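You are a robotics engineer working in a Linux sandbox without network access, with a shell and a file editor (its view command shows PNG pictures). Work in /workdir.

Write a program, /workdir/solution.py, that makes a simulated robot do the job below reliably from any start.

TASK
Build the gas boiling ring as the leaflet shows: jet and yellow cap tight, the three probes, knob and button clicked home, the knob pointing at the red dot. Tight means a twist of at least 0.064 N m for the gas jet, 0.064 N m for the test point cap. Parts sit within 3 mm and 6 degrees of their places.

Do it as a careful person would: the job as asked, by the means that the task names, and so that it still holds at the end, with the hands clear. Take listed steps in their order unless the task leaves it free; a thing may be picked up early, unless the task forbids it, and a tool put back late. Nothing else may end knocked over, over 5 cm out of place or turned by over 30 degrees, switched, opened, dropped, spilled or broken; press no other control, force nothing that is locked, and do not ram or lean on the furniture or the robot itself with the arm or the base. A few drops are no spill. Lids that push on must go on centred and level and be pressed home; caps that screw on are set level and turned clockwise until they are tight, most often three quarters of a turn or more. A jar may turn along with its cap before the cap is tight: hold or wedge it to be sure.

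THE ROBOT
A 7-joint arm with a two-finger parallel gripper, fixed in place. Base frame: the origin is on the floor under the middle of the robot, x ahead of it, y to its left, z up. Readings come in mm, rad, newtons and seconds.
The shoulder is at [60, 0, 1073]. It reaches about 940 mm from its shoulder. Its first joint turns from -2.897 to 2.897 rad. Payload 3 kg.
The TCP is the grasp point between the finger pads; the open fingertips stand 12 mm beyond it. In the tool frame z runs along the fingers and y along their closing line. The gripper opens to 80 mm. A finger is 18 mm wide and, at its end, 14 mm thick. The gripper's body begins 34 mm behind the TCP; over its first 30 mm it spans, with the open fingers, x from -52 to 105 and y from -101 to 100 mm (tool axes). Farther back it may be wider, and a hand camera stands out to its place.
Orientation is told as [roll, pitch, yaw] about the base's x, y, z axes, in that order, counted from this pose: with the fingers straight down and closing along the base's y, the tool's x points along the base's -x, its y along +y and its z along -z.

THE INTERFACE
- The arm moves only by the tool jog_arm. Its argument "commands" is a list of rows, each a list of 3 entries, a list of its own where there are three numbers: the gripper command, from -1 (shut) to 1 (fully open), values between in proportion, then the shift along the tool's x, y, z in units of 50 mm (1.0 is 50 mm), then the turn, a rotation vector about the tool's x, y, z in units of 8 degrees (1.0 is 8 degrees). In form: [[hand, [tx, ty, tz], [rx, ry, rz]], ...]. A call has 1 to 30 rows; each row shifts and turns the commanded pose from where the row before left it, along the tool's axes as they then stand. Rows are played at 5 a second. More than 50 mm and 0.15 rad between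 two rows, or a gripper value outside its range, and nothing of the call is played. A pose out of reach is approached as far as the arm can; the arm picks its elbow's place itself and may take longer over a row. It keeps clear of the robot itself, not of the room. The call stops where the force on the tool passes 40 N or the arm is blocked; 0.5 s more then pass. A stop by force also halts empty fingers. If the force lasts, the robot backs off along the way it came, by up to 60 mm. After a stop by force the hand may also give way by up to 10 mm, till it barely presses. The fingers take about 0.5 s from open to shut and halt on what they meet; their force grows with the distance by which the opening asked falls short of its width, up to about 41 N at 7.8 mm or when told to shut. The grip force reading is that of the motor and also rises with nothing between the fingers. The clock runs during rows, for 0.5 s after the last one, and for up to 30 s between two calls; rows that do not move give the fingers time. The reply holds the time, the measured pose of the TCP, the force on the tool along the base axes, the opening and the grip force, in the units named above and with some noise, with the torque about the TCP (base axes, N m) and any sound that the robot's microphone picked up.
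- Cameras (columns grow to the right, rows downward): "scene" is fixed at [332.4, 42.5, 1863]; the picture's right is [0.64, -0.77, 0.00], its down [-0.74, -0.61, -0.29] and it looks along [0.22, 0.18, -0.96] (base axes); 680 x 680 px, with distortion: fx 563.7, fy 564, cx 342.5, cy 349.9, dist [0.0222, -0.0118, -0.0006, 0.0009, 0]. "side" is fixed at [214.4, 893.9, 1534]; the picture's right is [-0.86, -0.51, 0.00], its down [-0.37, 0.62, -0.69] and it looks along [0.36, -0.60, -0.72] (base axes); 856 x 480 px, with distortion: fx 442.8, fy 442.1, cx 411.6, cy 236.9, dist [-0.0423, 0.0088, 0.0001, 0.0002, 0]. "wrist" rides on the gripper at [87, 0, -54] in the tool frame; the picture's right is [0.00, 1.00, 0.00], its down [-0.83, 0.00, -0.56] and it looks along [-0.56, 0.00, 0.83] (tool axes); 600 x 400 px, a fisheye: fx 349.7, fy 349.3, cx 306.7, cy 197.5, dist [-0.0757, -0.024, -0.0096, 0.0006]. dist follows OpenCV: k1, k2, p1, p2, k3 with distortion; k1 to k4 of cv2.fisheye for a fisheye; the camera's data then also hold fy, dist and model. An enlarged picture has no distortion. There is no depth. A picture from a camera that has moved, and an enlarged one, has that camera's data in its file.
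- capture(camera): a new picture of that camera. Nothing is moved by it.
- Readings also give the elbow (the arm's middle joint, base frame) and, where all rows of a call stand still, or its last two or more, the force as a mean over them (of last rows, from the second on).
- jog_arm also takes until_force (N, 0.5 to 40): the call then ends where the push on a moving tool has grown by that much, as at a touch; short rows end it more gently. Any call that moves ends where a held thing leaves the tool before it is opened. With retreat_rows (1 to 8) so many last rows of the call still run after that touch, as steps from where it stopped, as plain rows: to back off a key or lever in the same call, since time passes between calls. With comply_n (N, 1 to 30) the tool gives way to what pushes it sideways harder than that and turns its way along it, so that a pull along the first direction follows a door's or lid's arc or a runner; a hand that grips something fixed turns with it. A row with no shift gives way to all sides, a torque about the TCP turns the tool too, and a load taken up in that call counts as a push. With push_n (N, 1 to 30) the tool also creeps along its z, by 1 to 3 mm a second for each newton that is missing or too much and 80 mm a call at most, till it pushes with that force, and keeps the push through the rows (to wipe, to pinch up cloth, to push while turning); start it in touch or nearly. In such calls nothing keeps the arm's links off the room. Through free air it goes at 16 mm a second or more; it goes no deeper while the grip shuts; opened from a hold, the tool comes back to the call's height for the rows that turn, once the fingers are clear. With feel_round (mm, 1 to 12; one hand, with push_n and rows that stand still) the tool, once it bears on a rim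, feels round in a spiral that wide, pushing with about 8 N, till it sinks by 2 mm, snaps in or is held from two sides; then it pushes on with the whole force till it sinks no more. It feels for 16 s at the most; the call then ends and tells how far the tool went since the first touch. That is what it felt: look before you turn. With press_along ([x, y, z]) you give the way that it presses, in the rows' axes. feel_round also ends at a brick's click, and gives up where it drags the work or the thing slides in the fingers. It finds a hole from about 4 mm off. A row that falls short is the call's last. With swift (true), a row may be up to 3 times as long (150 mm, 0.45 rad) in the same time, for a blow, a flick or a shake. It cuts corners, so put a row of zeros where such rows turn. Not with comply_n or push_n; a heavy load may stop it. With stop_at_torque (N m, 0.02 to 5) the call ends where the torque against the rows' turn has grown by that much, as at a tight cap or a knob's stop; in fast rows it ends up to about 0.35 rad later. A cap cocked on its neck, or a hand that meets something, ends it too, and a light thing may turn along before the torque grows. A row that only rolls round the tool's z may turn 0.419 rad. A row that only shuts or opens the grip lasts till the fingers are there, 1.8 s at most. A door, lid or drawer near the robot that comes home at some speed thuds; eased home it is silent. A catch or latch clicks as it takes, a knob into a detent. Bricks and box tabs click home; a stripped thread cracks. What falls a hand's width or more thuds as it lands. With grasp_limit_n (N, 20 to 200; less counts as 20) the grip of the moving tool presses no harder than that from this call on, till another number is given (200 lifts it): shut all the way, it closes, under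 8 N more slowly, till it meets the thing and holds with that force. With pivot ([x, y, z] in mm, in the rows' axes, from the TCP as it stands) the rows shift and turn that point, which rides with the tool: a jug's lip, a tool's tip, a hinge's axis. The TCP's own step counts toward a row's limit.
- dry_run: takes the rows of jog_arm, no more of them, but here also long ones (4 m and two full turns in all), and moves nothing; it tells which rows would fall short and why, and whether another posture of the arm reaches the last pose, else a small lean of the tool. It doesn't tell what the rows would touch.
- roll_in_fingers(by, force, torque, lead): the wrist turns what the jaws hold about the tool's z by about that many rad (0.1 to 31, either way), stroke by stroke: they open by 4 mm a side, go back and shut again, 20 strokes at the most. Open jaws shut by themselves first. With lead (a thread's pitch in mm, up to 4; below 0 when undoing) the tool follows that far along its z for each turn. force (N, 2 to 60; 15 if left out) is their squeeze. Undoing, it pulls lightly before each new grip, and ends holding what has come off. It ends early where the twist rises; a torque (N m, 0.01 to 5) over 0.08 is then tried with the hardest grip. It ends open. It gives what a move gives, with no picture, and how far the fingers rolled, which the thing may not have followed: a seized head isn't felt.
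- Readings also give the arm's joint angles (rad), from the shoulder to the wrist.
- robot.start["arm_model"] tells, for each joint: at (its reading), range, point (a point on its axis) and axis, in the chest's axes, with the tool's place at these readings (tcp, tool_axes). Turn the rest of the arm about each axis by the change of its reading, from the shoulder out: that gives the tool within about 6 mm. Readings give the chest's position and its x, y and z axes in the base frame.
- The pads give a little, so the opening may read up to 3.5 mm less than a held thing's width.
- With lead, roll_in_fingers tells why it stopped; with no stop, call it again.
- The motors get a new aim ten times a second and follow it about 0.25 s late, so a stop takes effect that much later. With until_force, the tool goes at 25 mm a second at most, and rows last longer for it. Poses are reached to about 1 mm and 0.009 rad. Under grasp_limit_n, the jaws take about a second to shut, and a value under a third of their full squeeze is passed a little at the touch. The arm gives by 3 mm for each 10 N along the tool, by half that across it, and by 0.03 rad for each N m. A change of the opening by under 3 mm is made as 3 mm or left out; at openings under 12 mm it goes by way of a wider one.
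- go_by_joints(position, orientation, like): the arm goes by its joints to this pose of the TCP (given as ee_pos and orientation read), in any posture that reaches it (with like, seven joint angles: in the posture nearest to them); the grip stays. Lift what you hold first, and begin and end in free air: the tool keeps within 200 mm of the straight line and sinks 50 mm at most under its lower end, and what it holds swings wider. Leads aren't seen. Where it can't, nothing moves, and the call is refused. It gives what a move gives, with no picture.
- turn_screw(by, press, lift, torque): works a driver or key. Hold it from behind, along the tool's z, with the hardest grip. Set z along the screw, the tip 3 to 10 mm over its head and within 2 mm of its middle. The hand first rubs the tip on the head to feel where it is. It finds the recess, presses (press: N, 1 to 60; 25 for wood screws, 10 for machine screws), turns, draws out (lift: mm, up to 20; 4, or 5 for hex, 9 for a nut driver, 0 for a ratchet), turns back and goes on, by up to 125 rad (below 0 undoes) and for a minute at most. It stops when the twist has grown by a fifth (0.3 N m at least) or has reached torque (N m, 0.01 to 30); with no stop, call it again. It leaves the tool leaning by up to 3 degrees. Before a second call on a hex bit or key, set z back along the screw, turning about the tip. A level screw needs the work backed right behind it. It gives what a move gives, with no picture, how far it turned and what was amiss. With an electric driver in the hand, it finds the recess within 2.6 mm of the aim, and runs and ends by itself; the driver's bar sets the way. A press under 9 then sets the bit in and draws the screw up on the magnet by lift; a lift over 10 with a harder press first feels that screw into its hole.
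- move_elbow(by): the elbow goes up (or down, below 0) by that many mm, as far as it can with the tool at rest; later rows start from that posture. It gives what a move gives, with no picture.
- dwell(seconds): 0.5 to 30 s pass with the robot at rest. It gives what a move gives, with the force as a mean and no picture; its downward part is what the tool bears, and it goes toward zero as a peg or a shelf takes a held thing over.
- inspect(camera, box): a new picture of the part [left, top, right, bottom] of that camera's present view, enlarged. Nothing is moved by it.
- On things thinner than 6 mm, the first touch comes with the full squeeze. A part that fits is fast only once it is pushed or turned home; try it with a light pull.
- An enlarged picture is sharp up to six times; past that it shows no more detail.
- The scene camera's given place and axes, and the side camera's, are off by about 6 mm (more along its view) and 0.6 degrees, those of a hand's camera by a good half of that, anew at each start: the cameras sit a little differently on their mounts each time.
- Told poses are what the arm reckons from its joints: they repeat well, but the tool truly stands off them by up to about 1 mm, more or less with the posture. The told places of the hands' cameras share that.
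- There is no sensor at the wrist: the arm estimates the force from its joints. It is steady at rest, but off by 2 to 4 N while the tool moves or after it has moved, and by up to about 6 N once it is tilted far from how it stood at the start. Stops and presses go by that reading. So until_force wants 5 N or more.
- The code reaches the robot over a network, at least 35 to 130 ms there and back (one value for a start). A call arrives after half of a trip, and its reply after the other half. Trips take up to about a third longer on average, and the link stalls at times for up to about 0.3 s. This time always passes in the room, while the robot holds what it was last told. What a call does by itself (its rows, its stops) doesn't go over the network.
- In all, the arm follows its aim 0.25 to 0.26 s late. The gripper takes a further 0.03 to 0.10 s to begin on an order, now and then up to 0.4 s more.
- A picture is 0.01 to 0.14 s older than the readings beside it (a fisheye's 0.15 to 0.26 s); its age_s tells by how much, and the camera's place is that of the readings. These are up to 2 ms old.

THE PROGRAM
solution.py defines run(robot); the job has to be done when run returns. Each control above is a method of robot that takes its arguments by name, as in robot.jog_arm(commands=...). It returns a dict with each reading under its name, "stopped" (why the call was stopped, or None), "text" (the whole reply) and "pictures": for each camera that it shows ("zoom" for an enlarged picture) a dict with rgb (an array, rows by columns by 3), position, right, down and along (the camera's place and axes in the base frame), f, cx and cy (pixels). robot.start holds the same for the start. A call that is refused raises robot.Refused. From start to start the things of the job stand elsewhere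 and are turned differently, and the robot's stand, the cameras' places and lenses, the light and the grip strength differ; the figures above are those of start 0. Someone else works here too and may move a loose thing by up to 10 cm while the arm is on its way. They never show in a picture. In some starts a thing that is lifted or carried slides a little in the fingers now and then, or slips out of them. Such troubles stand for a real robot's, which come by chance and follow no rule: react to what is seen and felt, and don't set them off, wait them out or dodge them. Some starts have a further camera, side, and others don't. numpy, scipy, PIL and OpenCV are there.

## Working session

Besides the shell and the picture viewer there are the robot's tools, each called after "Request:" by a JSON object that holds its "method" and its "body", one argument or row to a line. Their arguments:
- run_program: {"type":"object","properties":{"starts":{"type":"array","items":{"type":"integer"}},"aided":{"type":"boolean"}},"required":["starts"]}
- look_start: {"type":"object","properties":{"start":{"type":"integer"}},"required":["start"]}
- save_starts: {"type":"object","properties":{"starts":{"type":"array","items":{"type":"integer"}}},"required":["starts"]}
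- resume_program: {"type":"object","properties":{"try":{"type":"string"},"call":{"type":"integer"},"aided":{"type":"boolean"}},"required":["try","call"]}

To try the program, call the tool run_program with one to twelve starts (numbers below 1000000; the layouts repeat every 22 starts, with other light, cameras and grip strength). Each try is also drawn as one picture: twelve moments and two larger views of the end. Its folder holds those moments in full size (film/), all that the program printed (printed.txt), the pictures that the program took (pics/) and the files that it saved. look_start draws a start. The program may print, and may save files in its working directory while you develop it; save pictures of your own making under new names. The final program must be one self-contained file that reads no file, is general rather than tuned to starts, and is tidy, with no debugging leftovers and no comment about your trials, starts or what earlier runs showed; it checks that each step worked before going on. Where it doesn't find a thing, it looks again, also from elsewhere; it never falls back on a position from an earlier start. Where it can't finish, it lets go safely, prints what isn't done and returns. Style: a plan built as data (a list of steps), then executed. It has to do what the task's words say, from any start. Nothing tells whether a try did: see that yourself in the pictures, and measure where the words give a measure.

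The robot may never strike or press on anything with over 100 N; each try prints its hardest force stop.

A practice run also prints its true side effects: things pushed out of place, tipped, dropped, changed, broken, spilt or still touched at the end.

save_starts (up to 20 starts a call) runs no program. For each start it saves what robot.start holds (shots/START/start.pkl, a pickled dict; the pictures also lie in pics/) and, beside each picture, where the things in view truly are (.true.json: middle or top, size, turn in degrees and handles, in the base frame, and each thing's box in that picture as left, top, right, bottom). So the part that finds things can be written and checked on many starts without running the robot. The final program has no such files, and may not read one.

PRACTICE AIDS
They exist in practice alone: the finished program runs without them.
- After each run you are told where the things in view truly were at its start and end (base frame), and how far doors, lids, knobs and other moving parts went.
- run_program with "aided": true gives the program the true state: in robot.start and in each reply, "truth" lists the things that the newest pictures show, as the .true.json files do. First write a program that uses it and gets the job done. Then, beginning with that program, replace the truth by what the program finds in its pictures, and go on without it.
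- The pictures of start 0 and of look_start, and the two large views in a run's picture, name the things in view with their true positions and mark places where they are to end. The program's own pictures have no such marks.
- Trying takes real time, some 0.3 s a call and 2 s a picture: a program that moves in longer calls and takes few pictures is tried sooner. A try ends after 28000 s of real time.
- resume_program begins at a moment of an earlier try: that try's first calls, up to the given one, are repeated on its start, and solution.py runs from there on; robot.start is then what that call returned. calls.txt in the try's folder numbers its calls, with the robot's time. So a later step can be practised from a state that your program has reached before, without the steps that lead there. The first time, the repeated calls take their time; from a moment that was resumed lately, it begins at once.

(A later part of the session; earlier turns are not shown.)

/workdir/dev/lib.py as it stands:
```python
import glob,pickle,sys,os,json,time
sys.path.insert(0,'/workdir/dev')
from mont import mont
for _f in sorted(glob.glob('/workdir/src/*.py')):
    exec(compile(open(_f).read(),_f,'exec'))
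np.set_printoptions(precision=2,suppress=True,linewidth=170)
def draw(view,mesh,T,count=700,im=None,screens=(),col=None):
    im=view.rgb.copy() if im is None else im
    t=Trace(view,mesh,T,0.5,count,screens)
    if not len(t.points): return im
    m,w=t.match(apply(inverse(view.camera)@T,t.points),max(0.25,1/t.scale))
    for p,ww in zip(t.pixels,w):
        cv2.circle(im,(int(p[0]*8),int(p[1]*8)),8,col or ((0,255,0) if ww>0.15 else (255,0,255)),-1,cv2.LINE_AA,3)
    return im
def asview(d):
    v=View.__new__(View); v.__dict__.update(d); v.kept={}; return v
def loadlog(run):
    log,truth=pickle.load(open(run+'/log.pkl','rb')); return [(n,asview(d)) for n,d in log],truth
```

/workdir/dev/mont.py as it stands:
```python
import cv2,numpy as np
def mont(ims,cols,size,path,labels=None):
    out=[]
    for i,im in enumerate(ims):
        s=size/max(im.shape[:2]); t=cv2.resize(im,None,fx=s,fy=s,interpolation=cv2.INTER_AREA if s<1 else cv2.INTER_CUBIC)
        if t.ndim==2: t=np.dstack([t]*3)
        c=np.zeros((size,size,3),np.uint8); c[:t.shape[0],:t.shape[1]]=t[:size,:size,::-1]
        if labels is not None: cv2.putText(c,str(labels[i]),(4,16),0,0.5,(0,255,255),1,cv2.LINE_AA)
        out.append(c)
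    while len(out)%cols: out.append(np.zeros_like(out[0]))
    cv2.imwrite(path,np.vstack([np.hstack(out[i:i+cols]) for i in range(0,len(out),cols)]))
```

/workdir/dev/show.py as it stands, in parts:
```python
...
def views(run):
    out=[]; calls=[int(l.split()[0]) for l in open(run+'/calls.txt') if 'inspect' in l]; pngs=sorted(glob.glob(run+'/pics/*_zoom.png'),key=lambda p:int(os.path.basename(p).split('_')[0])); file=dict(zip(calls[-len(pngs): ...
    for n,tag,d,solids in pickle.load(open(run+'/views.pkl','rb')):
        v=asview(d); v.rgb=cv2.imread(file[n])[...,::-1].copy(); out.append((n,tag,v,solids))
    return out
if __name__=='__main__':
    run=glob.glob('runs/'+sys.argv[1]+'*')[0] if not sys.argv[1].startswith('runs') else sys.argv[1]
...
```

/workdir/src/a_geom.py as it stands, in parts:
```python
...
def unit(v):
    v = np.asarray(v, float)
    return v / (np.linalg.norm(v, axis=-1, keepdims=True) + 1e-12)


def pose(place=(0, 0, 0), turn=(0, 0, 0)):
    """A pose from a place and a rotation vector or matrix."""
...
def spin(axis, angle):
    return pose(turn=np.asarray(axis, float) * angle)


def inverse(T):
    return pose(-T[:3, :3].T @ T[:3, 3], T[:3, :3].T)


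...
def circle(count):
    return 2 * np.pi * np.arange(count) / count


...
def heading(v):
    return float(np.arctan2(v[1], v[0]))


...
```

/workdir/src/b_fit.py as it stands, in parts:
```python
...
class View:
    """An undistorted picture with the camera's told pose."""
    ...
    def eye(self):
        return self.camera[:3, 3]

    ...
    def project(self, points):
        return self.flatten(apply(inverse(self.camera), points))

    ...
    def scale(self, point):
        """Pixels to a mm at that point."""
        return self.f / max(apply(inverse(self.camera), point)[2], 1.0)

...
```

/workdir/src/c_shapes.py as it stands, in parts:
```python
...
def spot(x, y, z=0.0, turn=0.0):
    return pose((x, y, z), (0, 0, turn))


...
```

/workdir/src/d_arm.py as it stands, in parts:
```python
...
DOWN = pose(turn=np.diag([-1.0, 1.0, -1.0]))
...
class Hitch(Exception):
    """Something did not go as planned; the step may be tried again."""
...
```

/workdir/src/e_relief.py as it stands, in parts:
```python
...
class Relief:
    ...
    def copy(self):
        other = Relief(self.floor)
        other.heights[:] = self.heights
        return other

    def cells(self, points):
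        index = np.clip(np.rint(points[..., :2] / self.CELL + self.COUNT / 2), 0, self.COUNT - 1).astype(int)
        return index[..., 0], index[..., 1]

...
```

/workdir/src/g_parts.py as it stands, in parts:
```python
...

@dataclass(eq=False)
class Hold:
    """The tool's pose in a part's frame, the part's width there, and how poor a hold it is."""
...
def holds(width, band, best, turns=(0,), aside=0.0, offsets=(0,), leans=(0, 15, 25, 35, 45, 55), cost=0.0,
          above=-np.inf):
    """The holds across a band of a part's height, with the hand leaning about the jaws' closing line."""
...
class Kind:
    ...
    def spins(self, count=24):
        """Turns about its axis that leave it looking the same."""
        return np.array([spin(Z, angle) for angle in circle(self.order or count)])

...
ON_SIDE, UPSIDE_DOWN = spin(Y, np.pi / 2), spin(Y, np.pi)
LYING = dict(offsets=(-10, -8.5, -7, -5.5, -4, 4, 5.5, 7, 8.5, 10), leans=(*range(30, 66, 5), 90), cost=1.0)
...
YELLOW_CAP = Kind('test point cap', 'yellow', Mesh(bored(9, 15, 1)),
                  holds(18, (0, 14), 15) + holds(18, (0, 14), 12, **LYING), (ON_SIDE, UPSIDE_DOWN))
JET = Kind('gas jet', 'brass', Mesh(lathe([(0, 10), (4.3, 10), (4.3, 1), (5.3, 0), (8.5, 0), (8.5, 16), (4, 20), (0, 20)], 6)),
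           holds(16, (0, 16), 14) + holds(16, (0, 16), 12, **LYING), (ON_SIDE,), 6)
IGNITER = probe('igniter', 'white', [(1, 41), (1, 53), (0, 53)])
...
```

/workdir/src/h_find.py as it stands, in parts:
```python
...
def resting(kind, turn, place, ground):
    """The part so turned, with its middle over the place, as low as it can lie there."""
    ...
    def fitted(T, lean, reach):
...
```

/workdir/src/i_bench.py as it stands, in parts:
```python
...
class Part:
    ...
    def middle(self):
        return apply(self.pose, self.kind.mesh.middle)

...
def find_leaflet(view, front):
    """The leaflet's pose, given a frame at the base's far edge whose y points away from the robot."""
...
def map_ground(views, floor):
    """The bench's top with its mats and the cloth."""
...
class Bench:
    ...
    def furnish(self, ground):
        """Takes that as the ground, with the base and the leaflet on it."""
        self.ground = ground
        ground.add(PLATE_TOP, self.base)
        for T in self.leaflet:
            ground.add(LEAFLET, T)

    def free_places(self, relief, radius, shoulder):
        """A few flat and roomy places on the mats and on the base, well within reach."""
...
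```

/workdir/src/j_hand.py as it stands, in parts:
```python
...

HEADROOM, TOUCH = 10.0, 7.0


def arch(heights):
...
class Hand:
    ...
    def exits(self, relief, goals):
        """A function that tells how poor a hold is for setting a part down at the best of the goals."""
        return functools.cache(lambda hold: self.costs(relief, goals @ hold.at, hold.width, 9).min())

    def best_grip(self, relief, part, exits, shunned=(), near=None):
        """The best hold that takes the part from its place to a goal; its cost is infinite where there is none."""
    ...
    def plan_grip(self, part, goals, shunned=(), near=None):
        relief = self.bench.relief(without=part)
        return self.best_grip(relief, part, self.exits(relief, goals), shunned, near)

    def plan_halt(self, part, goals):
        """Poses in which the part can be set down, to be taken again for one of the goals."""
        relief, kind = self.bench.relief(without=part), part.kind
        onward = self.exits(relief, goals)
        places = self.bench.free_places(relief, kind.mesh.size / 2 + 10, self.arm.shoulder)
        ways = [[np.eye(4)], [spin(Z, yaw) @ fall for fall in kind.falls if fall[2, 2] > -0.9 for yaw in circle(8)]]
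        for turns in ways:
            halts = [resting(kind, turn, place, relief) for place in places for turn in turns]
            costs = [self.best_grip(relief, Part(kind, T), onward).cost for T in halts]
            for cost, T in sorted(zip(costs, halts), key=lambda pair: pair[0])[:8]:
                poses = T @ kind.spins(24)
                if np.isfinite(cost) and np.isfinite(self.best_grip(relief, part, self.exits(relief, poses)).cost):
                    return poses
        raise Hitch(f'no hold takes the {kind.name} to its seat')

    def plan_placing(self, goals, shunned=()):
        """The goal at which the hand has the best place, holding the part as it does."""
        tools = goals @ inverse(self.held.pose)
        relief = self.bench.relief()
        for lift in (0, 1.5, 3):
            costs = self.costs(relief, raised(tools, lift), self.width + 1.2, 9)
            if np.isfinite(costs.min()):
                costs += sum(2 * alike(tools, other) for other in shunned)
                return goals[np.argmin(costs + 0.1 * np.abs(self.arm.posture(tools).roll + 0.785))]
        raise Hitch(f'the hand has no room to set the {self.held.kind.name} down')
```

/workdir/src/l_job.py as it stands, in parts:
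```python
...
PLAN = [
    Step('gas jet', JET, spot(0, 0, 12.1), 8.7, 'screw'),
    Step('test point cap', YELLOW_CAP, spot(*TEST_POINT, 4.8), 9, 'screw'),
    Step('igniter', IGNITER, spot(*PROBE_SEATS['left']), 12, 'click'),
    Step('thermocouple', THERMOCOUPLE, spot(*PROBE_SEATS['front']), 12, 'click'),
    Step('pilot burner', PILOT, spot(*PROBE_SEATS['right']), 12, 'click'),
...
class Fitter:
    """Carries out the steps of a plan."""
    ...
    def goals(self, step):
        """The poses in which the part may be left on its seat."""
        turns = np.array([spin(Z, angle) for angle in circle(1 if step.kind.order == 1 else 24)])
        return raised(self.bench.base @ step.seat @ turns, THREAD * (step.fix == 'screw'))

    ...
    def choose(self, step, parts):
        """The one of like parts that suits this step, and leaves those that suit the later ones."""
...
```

View /workdir/v/a.png

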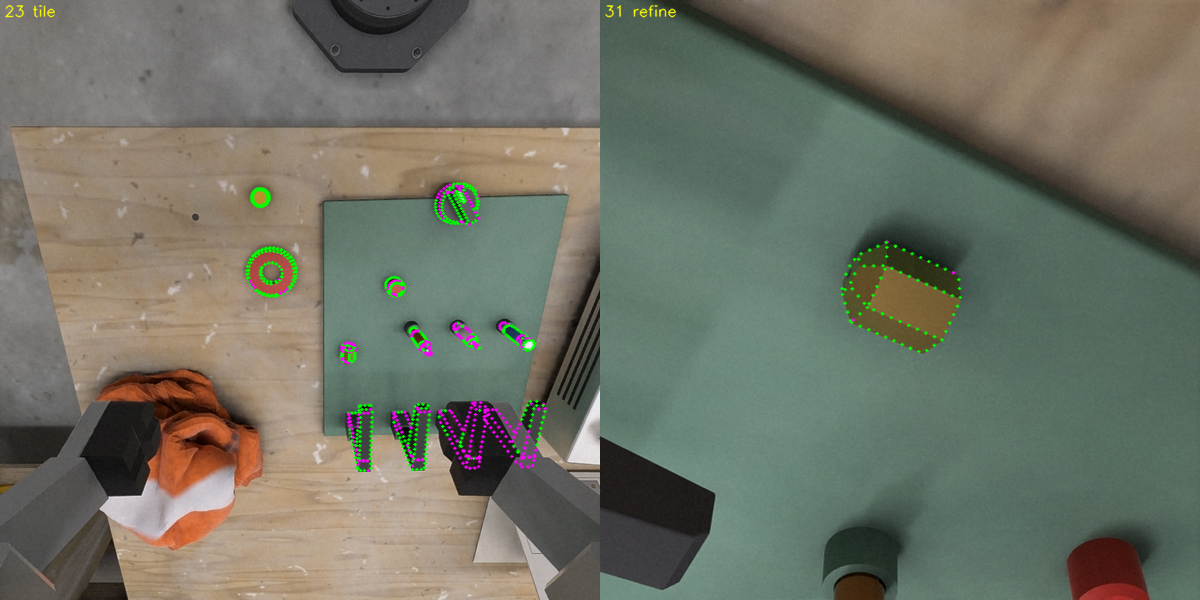

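```bash
cd /workdir && python - <<'E'
import json,glob
f=sorted(glob.glob('shots/0/pics/*scene*.true.json'))[0]
d=json.load(open(f)); 
d=d if isinstance(d,list) else d.get('things',d)
for t in d[:30]: print(t)
E
ls runs/ dev/; cat src/a_geom.py | head -120
```

```text
{'name': 'gas boiling ring', 'centre': [679.0, 238.0, 788.0], 'size': [240.0, 310.0, 96.0], 'yaw': -96.0, 'tilt': 0, 'foot_top_z': [740.0, 836.0], 'box': [281, 236, 467, 417]}
{'name': 'spill ring', 'centre': [700.0, 573.0, 757.0], 'size': [173.0, 173.0, 18.0], 'yaw': -87.0, 'tilt': 0, 'foot_top_z': [748.0, 766.0], 'box': [223, 189, 303, 264]}
{'name': 'burner body', 'centre': [473.0, 680.0, 767.0], 'size': [58.0, 55.0, 44.0], 'yaw': -10.0, 'tilt': 15, 'foot_top_z': [737.0, 796.0], 'box': [136, 251, 169, 280]}
{'name': 'flame ring', 'centre': [546.0, 584.0, 757.0], 'size': [58.0, 55.0, 19.0], 'yaw': -156.0, 'tilt': 0, 'foot_top_z': [748.0, 767.0], 'box': [197, 258, 225, 285]}
{'name': 'burner cap', 'centre': [505.0, 466.0, 756.0], 'size': [58.0, 58.0, 16.0], 'yaw': 43.0, 'tilt': 0, 'foot_top_z': [748.0, 764.0], 'box': [224, 306, 253, 333]}
{'name': 'pan rest', 'centre': [749.0, 45.0, 787.0], 'size': [81.0, 14.0, 80.0], 'yaw': 2.0, 'tilt': 2, 'foot_top_z': [745.0, 828.0], 'box': [464, 331, 494, 367]}
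{'name': 'pan rest', 'centre': [751.0, -15.0, 787.0], 'size': [81.0, 14.0, 80.0], 'yaw': 2.0, 'tilt': 2, 'foot_top_z': [745.0, 828.0], 'box': [490, 349, 521, 387]}
{'name': 'pan rest', 'centre': [753.0, -75.0, 787.0], 'size': [81.0, 14.0, 80.0], 'yaw': 2.0, 'tilt': 2, 'foot_top_z': [745.0, 828.0], 'box': [517, 368, 547, 406]}
{'name': 'pan rest', 'centre': [754.0, -135.0, 787.0], 'size': [81.0, 14.0, 80.0], 'yaw': 2.0, 'tilt': 2, 'foot_top_z': [745.0, 828.0], 'box': [543, 387, 575, 426]}
{'name': 'knob bezel', 'centre': [587.0, -238.0, 744.0], 'size': [56.0, 53.0, 8.0], 'yaw': -38.0, 'tilt': 0, 'foot_top_z': [740.0, 748.0], 'box': [525, 500, 556, 530]}
{'name': 'gas jet', 'centre': [687.0, -148.0, 755.0], 'size': [17.0, 15.0, 20.0], 'yaw': 91.0, 'tilt': 90, 'foot_top_z': [748.0, 763.0], 'box': [527, 438, 538, 449]}
{'name': 'igniter', 'centre': [653.0, -18.0, 774.0], 'size': [12.0, 12.0, 53.0], 'yaw': -88.0, 'tilt': 0, 'foot_top_z': [748.0, 801.0], 'box': [466, 407, 475, 416]}
{'name': 'thermocouple', 'centre': [654.0, -73.0, 776.0], 'size': [12.0, 12.0, 56.0], 'yaw': -88.0, 'tilt': 0, 'foot_top_z': [748.0, 804.0], 'box': [489, 425, 499, 434]}
{'name': 'pilot burner', 'centre': [651.0, 37.0, 773.0], 'size': [12.0, 12.0, 50.0], 'yaw': -88.0, 'tilt': 0, 'foot_top_z': [748.0, 798.0], 'box': [443, 389, 452, 399]}
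{'name': 'gas knob', 'centre': [509.0, -43.0, 762.0], 'size': [40.0, 40.0, 28.0], 'yaw': 125.0, 'tilt': 0, 'foot_top_z': [748.0, 776.0], 'box': [424, 467, 445, 489]}
{'name': 'spark button', 'centre': [600.0, -99.0, 756.0], 'size': [18.0, 18.0, 16.0], 'yaw': -88.0, 'tilt': 0, 'foot_top_z': [748.0, 764.0], 'box': [480, 456, 492, 467]}
dev/:
base3.pkl
build.py
collect.py
colours.py
cols.pkl
crop.py
e1.py
e2.py
e3.py
e4.py
e5.py
e6.py
e7.py
fitbase.py
fitfing.py
fithand.py
fitparts.py
lib.py
mont.py
mounts3.pkl
pfit.py
show.py
showlog.py
t1.py
t2.py
t3.py
t4.py
t5.py
t6.py
t7.py
t8.py
trace.py
x0.py

runs/:
003_start0
004_start0
005_start3
006_start3
007_start3
008_start3
009_start3
010_start3
011_start3
012_start3
013_start0
013_start4
014_start10
014_start14
014_start18
014_start2
014_start8
014_start9
015_start3
016_start3
017_start3
018_start3
019_start0
019_start3
"""Builds the gas boiling ring as its leaflet shows."""
import functools
import itertools
from dataclasses import dataclass, field

import cv2
import numpy as np
from scipy import ndimage, optimize
from scipy.spatial.transform import Rotation

# ---------------------------------------------------------------- poses (4 x 4, mm)

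X, Y, Z = np.eye(3)


def unit(v):
    v = np.asarray(v, float)
    return v / (np.linalg.norm(v, axis=-1, keepdims=True) + 1e-12)


def pose(place=(0, 0, 0), turn=(0, 0, 0)):
    """A pose from a place and a rotation vector or matrix."""
    T = np.eye(4)
    turn = np.asarray(turn, float)
    T[:3, :3] = turn if turn.ndim == 2 else cv2.Rodrigues(turn)[0]
    T[:3, 3] = place
    return T


def spin(axis, angle):
    return pose(turn=np.asarray(axis, float) * angle)


def inverse(T):
    return pose(-T[:3, :3].T @ T[:3, 3], T[:3, :3].T)


def apply(T, points):
    """The points as placed by a pose, or by each of a stack of poses."""
    place = T[:3, 3] if T.ndim == 2 else T[:, None, :3, 3]
    return np.asarray(points, float) @ np.swapaxes(T[..., :3, :3], -1, -2) + place


def shifted(T, by):
    return pose(by) @ T


def raised(T, by):
    return shifted(T, by * Z)


def dot(a, b):
    return np.sum(a * b, axis=-1)


def ramp(value, low, high):
    """0 at low, 1 at high, in proportion between them."""
    return np.clip((value - low) / (high - low), 0, 1)


def circle(count):
    return 2 * np.pi * np.arange(count) / count


def rotvec(T):
    return Rotation.from_matrix(T[:3, :3]).as_rotvec()


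def angle_between(a, b):
    return float(np.arccos(np.clip(unit(a) @ unit(b), -1, 1)))


def wrapped(angle, period=2 * np.pi):
    return (angle + period / 2) % period - period / 2


def heading(v):
    return float(np.arctan2(v[1], v[0]))


def level(angle):
    return np.array([np.cos(angle), np.sin(angle), 0.0])


def swing(a, b):
    """The shortest turn that takes direction a to direction b."""
    axis = np.cross(a, b)
    if np.linalg.norm(axis) < 1e-9:
        axis = np.cross(a, X if abs(unit(a)[0]) < 0.9 else Y)
    return spin(unit(axis), angle_between(a, b))


# ---------------------------------------------------------------- solids and their visible edges

def lathe(profile, sides=32, at=None):
    """A solid of revolution from (radius, height) corners that run anticlockwise."""
    angles = circle(sides)
    corners, rings = [], []
    for r, z in profile:
        count = sides if r > 0 else 1
        rings.append([len(corners) + i % count for i in range(sides)])
        corners += [(r * np.cos(a), r * np.sin(a), z) for a in angles[:count]]
    faces = []
    for low, high in zip(rings, rings[1:] + rings[:1]):
        for i in range(sides):
            j = (i + 1) % sides
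            face = list(dict.fromkeys([low[i], low[j], high[j], high[i]]))
            if len(face) > 2:
                faces.append(face)
    return apply(np.eye(4) if at is None else at, corners), faces


def peg(radius, low, high, bevel=0.0, sides=32, at=None):
    top = [(radius, high - bevel), (radius - bevel, high)] if bevel else [(radius, high)]
    return lathe([(0, low), (radius, low), *top, (0, high)], sides, at)


def prism(outline, low, high, at=None, top=None):
    """A convex anticlockwise outline drawn out along z, to another at the top if one is given."""
    n = len(outline)
```

```bash
cd /workdir && python - <<'E'
import re
p='src/g_parts.py'; s=open(p).read()
s=s.replace('''@dataclass(eq=False)
class Kind:''','''def by_the_ends(length):
    """The holds along the axis of a short part that lies on its side; they serve only to move it."""
    return [Hold(spin(Z, angle) @ pose((7.5, 0, length / 2)) @ spin(Y, np.pi / 2) @ spin(Z, turn) @ DOWN, length, 4.0)
            for angle in circle(24)[:4] for turn in (np.pi / 2, -np.pi / 2)]


@dataclass(eq=False)
class Kind:''')
s=s.replace("holds(18, (0, 14), 15) + holds(18, (0, 14), 12, **LYING), (ON_SIDE, UPSIDE_DOWN))\nJET","holds(18, (0, 14), 15) + holds(18, (0, 14), 12, **LYING) + by_the_ends(15), (ON_SIDE, UPSIDE_DOWN))\nJET")
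s=s.replace("holds(16, (0, 16), 12, **LYING), (ON_SIDE,), 6)","holds(16, (0, 16), 12, **LYING) + by_the_ends(20), (ON_SIDE,), 6)")
s=s.replace("holds(18, (0, 14), 15) + holds(18, (0, 14), 12, **LYING), (ON_SIDE, UPSIDE_DOWN))","holds(18, (0, 14), 15) + holds(18, (0, 14), 12, **LYING) + by_the_ends(16), (ON_SIDE, UPSIDE_DOWN))")
open(p,'w').write(s)
p='src/j_hand.py'; s=open(p).read()
old=s[s.index("    def plan_halt"):s.index("    def plan_placing")]
new='''    def plan_halt(self, part, goals):
        """Poses in which the part can be set down, to be taken again for one of the goals or for a further halt."""
        relief, kind = self.bench.relief(without=part), part.kind
        places = self.bench.free_places(relief, kind.mesh.size / 2 + 10, self.arm.shoulder)
        standing = [resting(kind, np.eye(4), place, relief) for place in places]
        lying = [resting(kind, spin(Z, yaw) @ fall, place, relief)
                 for place in places for fall in kind.falls if fall[2, 2] > -0.9 for yaw in circle(8)]
        upright = [T @ spin(Z, angle) for T in standing[:3] for angle in circle(12)]
        for halts, ends in ((standing, goals), (lying, goals), (lying, upright)):
            onward = self.exits(relief, np.reshape(ends, (-1, 4, 4)))
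            costs = [self.best_grip(relief, Part(kind, T), onward).cost for T in halts]
            for cost, T in sorted(zip(costs, halts), key=lambda pair: pair[0])[:8]:
                poses = T @ (kind.spins() if halts is lying else TURNS)
                if np.isfinite(cost) and np.isfinite(self.best_grip(relief, part, self.exits(relief, poses)).cost):
                    return poses
        raise Hitch(f'no hold takes the {kind.name} to its seat')

'''
s=s.replace(old,new).replace("HEADROOM, TOUCH = 10.0, 7.0\n","HEADROOM, TOUCH = 10.0, 7.0\nTURNS = np.array([spin(Z, angle) for angle in circle(24)])\n")
open(p,'w').write(s)
p='src/l_job.py'; s=open(p).read()
s=s.replace('''        turns = np.array([spin(Z, angle) for angle in circle(1 if step.kind.order == 1 else 24)])
''','''        turns = TURNS[:1] if step.kind.order == 1 else TURNS
''')
open(p,'w').write(s)
E
cat > dev/t9.py <<'E'
# offline planning over all layouts, from the truth files
from lib import *
KK={k.name:k for k in list(globals().values()) if isinstance(k,Kind)}
def make(n,rng):
    class R: start=pickle.load(open(f'shots/{n}/start.pkl','rb'))
    F=Fitter(R,PLAN); b=F.bench
    T=json.load(open(sorted(glob.glob(f'shots/{n}/pics/*scene*.true.json'))[0])); T=T if isinstance(T,list) else T['things']
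    for f in glob.glob(f'shots/{n}/pics/*.true.json'):
        U=json.load(open(f)); U=U if isinstance(U,list) else U['things']
        T+=[u for u in U if not any(t['name']==u['name'] and np.linalg.norm(np.subtract(t['centre'],u['centre']))<9 for t in T)]
    t=[t for t in T if t['name']=='gas boiling ring'][0]
    b.base=spot(*t['centre'][:2],810.6,np.radians(t['yaw']))@spot(0,15)
    v=View(R.start['pictures']['scene'])
    front = pose(b.place(0, 143), heading(b.place(1, 0) - b.place(0, 0)) * Z)
    L,s=find_leaflet(v,front); b.leaflet=[L] if s>0.25 else [front@spot(0,70)]
    b.furnish(map_ground([v],740))
    for t in T:
        k=KK.get(t['name'])
        if not k: continue
        R_=spin(Z,np.radians(t['yaw']))
        if t['tilt']>60: R_=R_@ON_SIDE
        P=resting(k,R_,np.array(t['centre']),b.ground)
        if k.holder: P[2,3]=748; b.holders.append((k.holder,P))
        b.loose.append(Part(k,P,1))
    return F
if __name__=='__main__':
  for n in map(int,sys.argv[1:]):
    rng=np.random.default_rng(n); F=make(n,rng); b,h=F.bench,F.hand; out=[]; t0=time.time()
    for step in PLAN:
        parts=[p for p in b.loose if p.kind is step.kind]
        if parts:
            part=F.choose(step,parts); s=''
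            for _ in range(3):
                g=h.plan_grip(part,F.goals(step))
                if np.isfinite(g.cost): s+=f'{g.cost:.1f}'; break
                try: H=h.plan_halt(part,F.goals(step))
                except Hitch: s+='NONE'; break
                g=h.plan_grip(part,H); h.held=Part(part.kind,inverse(g.tool)@part.pose); h.width=g.width-1.2; b.loose.remove(part)
                part.pose=h.plan_placing(H); b.loose.append(part); h.held=None; s+=f"{'up' if part.pose[2,2]>.9 else 'lie'}({g.cost:.1f})>"
            b.loose.remove(part)
        else: s='-'
        out.append(s); b.fitted[step]=step.seat
    print(n,' '.join(out),f'{time.time()-t0:.0f}s',flush=True)
E
(python dev/t9.py 0 1 2 3 4 5 6 7 8 9 10 > /tmp/a.txt 2>&1 &) ; timeout 560 python dev/t9.py 11 12 13 14 15 16 17 18 19 20 21 > /tmp/b.txt 2>&1; sleep 5; cat /tmp/a.txt /tmp/b.txt
```

```text
0 NONE - 0.9 1.1 0.4 2.1 1.2 1.2 1.7 0.4 NONE 0.4 0.9 2.3 0.6 0.6 39s
1 NONE - 1.2 1.3 0.5 1.4 0.6 1.0 2.1 0.4 0.4 0.4 0.5 2.7 1.6 0.9 39s
2 lie(13.9)>4.4 - 1.0 1.0 0.4 1.2 0.6 1.0 2.6 0.4 0.4 0.4 1.1 2.5 0.6 0.7 23s
3 up(11.2)>1.0 - 1.4 1.2 0.5 1.2 1.6 1.1 2.7 0.4 0.4 2.4 1.1 2.8 1.5 1.2 6s
4 1.6 - 1.2 1.2 0.4 1.3 0.9 1.0 1.7 0.4 0.8 0.4 0.4 2.3 0.6 0.7 5s
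5 NONE - 1.2 1.3 0.5 1.3 0.6 1.0 1.7 0.4 0.4 0.4 0.5 2.5 1.3 0.9 38s
6 7.9 - 1.1 1.2 0.4 1.4 0.6 1.1 2.6 0.4 0.4 0.4 0.4 2.6 1.4 0.9 5s
7 lie(13.3)>4.2 - 1.1 1.1 0.4 1.3 0.6 1.0 2.4 0.4 0.4 0.4 0.9 2.5 0.6 0.7 21s
8 NONE - 1.0 1.0 0.4 1.3 1.7 1.0 2.6 0.7 0.9 0.5 0.8 2.3 0.5 0.6 33s
9 6.7 - 0.8 1.2 0.4 1.3 2.5 1.0 2.6 0.4 0.4 0.4 0.4 2.4 1.2 0.8 6s
10 lie(7.0)>4.2 - 0.8 1.3 0.4 1.3 5.5 1.0 3.2 0.4 0.4 0.4 0.5 2.6 1.4 0.9 20s
11 NONE - 1.0 1.1 0.4 1.7 2.6 1.0 1.7 0.4 0.7 1.0 1.0 NONE 0.5 0.6 36s
12 lie(5.3)>4.4 - 0.9 1.0 0.4 1.5 2.1 1.0 1.7 1.1 0.9 0.9 1.3 2.3 0.5 0.6 23s
13 up(8.6)>0.6 - 1.1 1.1 0.4 1.3 1.4 1.0 1.7 0.4 0.4 0.4 0.7 2.3 0.6 0.7 7s
14 lie(5.0)>4.7 - 0.7 1.2 0.4 1.2 1.0 1.0 1.7 0.4 0.4 0.4 0.5 NONE 0.6 0.8 21s
15 NONE - 1.2 1.2 0.5 1.2 1.2 1.0 2.1 0.4 0.4 0.4 0.4 NONE 1.4 0.9 44s
16 lie(6.0)>4.4 - 1.1 1.1 0.4 1.3 0.7 1.0 2.0 0.4 0.4 0.4 1.0 2.5 0.5 0.7 23s
17 7.1 - 1.2 1.3 0.5 1.2 1.3 1.0 1.7 0.4 0.4 0.4 0.8 2.7 0.8 0.8 6s
18 lie(5.4)>4.5 - 1.1 1.1 0.4 1.2 3.0 1.1 2.4 0.4 0.4 0.4 0.8 4.4 0.5 0.7 21s
19 NONE - 0.8 1.1 0.4 1.3 2.0 1.0 2.2 0.4 0.7 0.4 0.4 3.6 0.6 0.9 35s
20 lie(5.6)>4.7 - 0.8 1.2 0.4 1.4 0.6 1.0 1.7 0.4 0.4 0.4 0.6 2.6 0.9 0.8 21s
21 up(11.6)>0.7 - 1.2 1.3 0.4 1.3 0.6 1.0 1.7 0.4 0.4 0.4 0.5 2.7 1.2 0.9 4s
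```

```bash
cd /workdir && cat > dev/t10.py <<'E'
from t9 import *
ims,labels=[],[]
for a in sys.argv[1:]:
    n,name=a.split(':'); F=make(int(n),None); b=F.bench
    part=[p for p in b.loose if name in p.kind.name][0]
    r=b.relief(); i,j=r.cells(part.middle); h=r.heights[i-100:i+100,j-100:j+100][::-1,::-1]
    im=cv2.applyColorMap((np.sqrt(np.clip(h-738,0,200)/200)*255).astype(np.uint8),cv2.COLORMAP_TURBO)[...,::-1]
    ims.append(cv2.resize(im,(400,400),interpolation=cv2.INTER_NEAREST)); labels.append(f'{a} {part.middle.round()}')
mont(ims,4,330,'v/a.png',labels)
E
python dev/t10.py 0:jet 1:jet 5:jet 8:jet 11:jet 15:jet 19:jet 2:jet 11:bezel 14:bezel 15:bezel 7:jet
```

```text
(no output)
```

View /workdir/v/a.png

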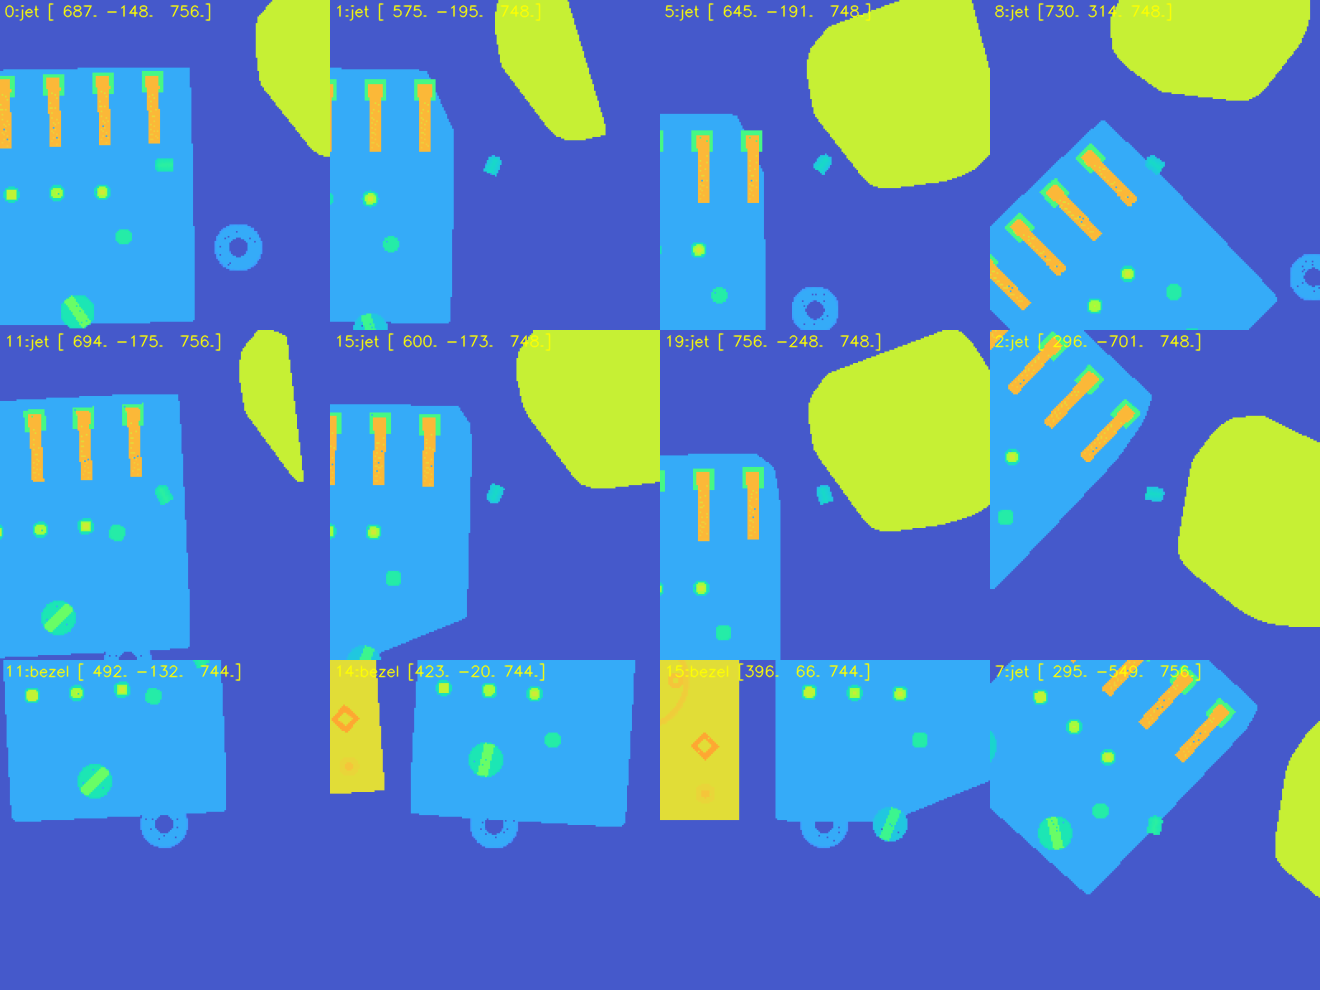

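```bash
cd /workdir && cat > dev/t11.py <<'E'
from show import *
out=[]
for run in ('runs/019_start0','runs/019_start3'):
    V=[v for n,t,v,s in views(run) if t=='tile'][2:4]
    c={'runs/019_start0':(820,-340),'runs/019_start3':(660,-410)}[run]
    g=np.stack(np.meshgrid(np.arange(-150,150,1.)[::-1]+c[0],np.arange(-150,150,1.)[::-1]+c[1],indexing='ij'),-1)
    cost=[];H=np.arange(740,830,2.)
    for z in H:
        P=np.dstack([g,np.full(g.shape[:2],z)])
        I=[cv2.remap(v.rgb,v.project(P).astype(np.float32),None,cv2.INTER_LINEAR).astype(np.float32) for v in V]
        if z==740: out+=[i.astype(np.uint8) for i in I]
        cost.append(cv2.GaussianBlur(np.abs(I[0]-I[1]).sum(2),(0,0),4))
    h=H[np.argmin(cost,0)]-740
    out.append(cv2.applyColorMap((h/90*255).astype(np.uint8),cv2.COLORMAP_TURBO)[...,::-1].copy())
    out[-1][-12:]=cv2.applyColorMap(np.tile(np.linspace(0,255,300).astype(np.uint8),(12,1)),cv2.COLORMAP_TURBO)[...,::-1]
mont(out,3,400,'v/a.png',['']*6)
E
python dev/t11.py
```

```text
(no output)
```

View /workdir/v/a.png

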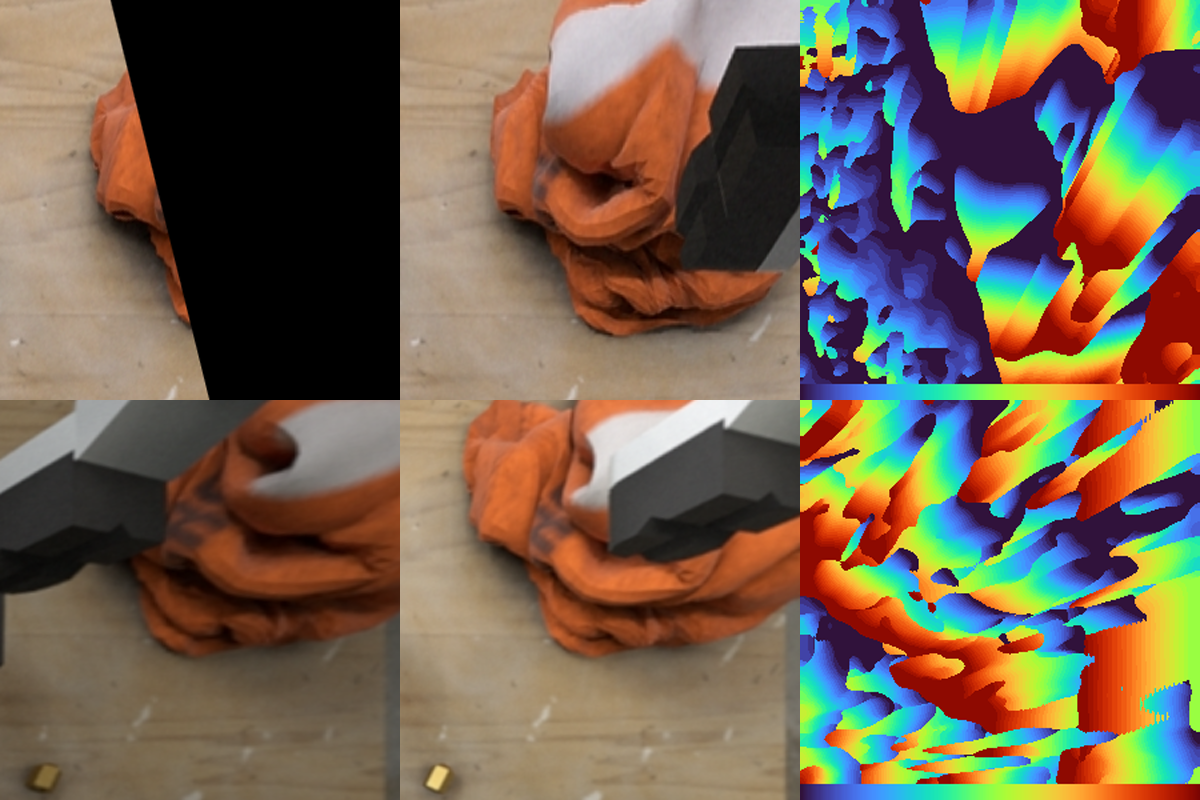

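```bash
cd /workdir && cat > dev/t11.py <<'E'
from show import *
V=[v for n,t,v,s in views('runs/019_start3') if t=='tile'][2:4]
c=(660,-410)
def P(u,v): return np.array([c[0]+149-(v-400)*.75,c[1]+149-u*.75,740])
for a,b in [((275,460),(178,455)),((190,520),(150,515)),((190,648),(186,645)),((255,490),(172,490)),((300,595),(235,597)),((140,560),(128,555))]:
    A,B=P(*a),P(*b); d=[unit(A-V[0].eye),unit(B-V[1].eye)]
    t=np.linalg.lstsq(np.c_[d[0],-d[1]],V[1].eye-V[0].eye,rcond=None)[0]
    print(V[0].eye+t[0]*d[0],V[1].eye+t[1]*d[1])
print(V[0].eye,V[1].eye)
ims=[]
for n in (0,1,5,19,8,2,11,15):
    S=pickle.load(open(f'shots/{n}/start.pkl','rb'))
    T=json.load(open(sorted(glob.glob(f'shots/{n}/pics/*scene*.true.json'))[0])); T=T if isinstance(T,list) else T['things']
    j=[t for t in T if t['name']=='gas jet'][0]
    cam='side' if 'side' in S['pictures'] else 'scene'
    v=View(S['pictures'][cam]); p=v.project(np.array(j['centre'])); r=int(170*v.scale(np.array(j['centre'])))
    ims.append(cv2.resize(cv2.getRectSubPix(v.rgb,(2*r,2*r),tuple(map(float,p))),(320,320),interpolation=cv2.INTER_CUBIC))
mont(ims,4,320,'v/a.png',list('01598215'))
E
python dev/t11.py
```

```text
[ 685.22 -314.45  853.22] [ 691.79 -313.98  857.15]
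[ 686.32 -336.8   796.09] [ 691.42 -336.36  798.54]
[ 620.82 -395.9   746.39] [ 623.25 -395.65  746.91]
[ 677.78 -321.46  839.69] [ 682.13 -321.07  841.96]
[ 626.71 -371.85  821.72] [ 629.83 -371.54  822.66]
[ 679.34 -345.13  759.06] [ 683.27 -344.76  760.64]
[ 487.47   69.13 1137.42] [ 510.36 -121.68 1136.93]
```

View /workdir/v/a.png

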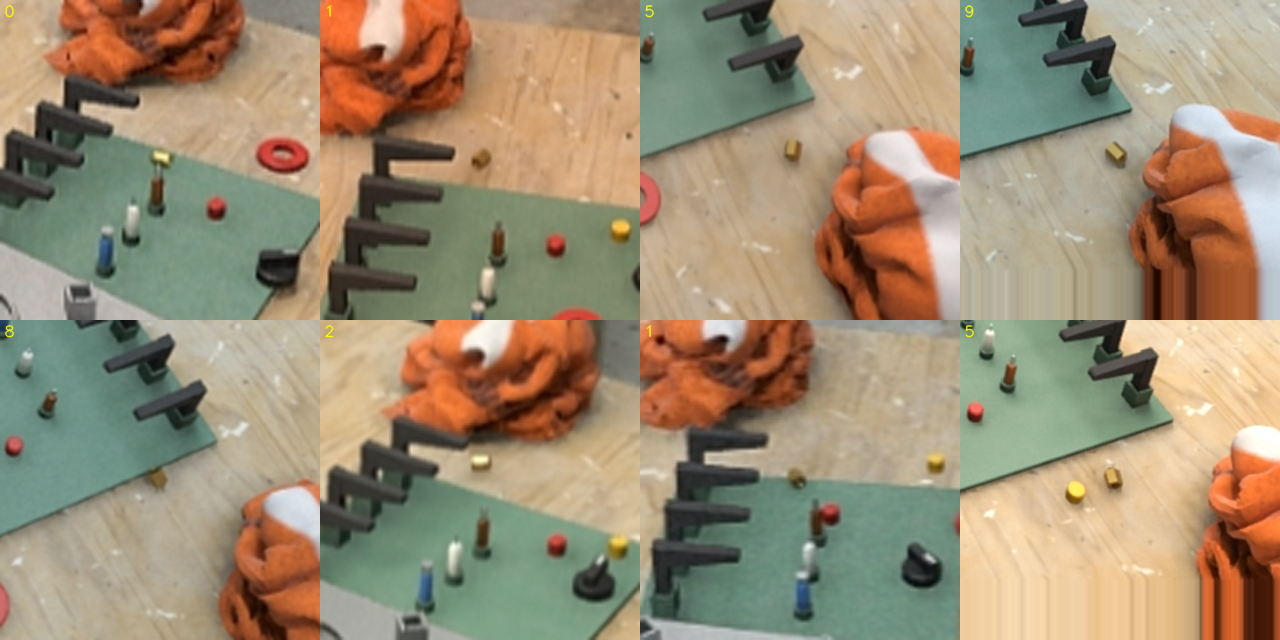

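```bash
cd /workdir && sed -n 1,75p src/b_fit.py
```

```text
# ---------------------------------------------------------------- pictures and edge fitting

VIVID = ('red', 'yellow', 'brass', 'copper', 'blue')


class View:
    """An undistorted picture with the camera's told pose."""

    def __init__(self, picture, mount=None, tool=None, opening=None):
        self.rgb = np.ascontiguousarray(picture['rgb'])
        self.f, self.middle = picture['f'], np.array([picture['cx'], picture['cy']])
        axes = np.array([picture['right'], picture['down'], picture['along']], float).T
        self.told = pose(picture['position'], Rotation.from_matrix(axes).as_matrix())
        self.camera = self.told if mount is None else self.told @ mount
        self.tool, self.opening = tool, opening
        self.size = np.array(self.rgb.shape[1::-1])
        self.kept = {}

    @property
    def eye(self):
        return self.camera[:3, 3]

    def flatten(self, points):
        return points[..., :2] / np.maximum(points[..., 2:], 1e-3) * self.f + self.middle

    def project(self, points):
        return self.flatten(apply(inverse(self.camera), points))

    def rays(self, pixels):
        flat = (np.asarray(pixels, float) - self.middle) / self.f
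        return unit(np.concatenate([flat, np.ones_like(flat[..., :1])], axis=-1)) @ self.camera[:3, :3].T

    def on_plane(self, pixels, height):
        rays = self.rays(pixels)
        return self.eye + rays * (height - self.eye[2]) / np.minimum(rays[..., 2:], -1e-3)

    def scale(self, point):
        """Pixels to a mm at that point."""
        return self.f / max(apply(inverse(self.camera), point)[2], 1.0)

    def inside(self, pixels, margin=0.0):
        return np.all((pixels >= margin) & (pixels <= self.size - 1 - margin), axis=-1)

    def cover(self, mesh, T):
        """The pixels that the solids cover."""
        mask = np.zeros(self.rgb.shape[:2], np.uint8)
        for triangle in np.rint(self.project(apply(T, mesh.corners))).clip(-9999, 9999).astype(np.int32)[mesh.triangles]:
            cv2.fillConvexPoly(mask, triangle, 1)
        return cv2.dilate(mask, np.ones((7, 7), np.uint8)) > 0

    def smooth(self, sigma, colour=None):
        """The picture blurred, with a like contrast in dark and light parts; a vivid paint is a layer of its own."""
        sigma = round(2 ** (round(2 * np.log2(sigma)) / 2), 2)
        key = sigma, colour if colour in VIVID else None
        if key not in self.kept and key[1]:
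            self.kept[key] = np.dstack([self.smooth(sigma), 70 * cv2.GaussianBlur(paint(self, colour), (0, 0), sigma)])
        elif key not in self.kept:
            self.kept[key] = 20 * np.sqrt(cv2.GaussianBlur(self.rgb.astype(np.float32), (0, 0), sigma) + 8)

    def grain(self, sigma, colour):
        """Where the picture has edges and which way they face, as vectors at twice their angle."""
        key = 'grain', round(2 * np.log2(max(sigma, 0.7))), colour if colour in VIVID else None
        if key not in self.kept:
            sigma = 2 ** (key[1] / 2)
            tones = self.smooth(max(0.5 * sigma, 0.7), colour)
            dx, dy = (cv2.Sobel(tones, -1, *order) * max(0.5 * sigma, 1.2) / 3 for order in ((1, 0), (0, 1)))
            power = dot(dx, dx) + dot(dy, dy)
            facing = np.dstack([dot(dx, dx) - dot(dy, dy), 2 * dot(dx, dy)]) / (power + 250)[..., None]
            self.kept[key] = cv2.GaussianBlur(facing, (0, 0), sigma)

    def sample(self, pixels, sigma=1.0, colour=None):
```

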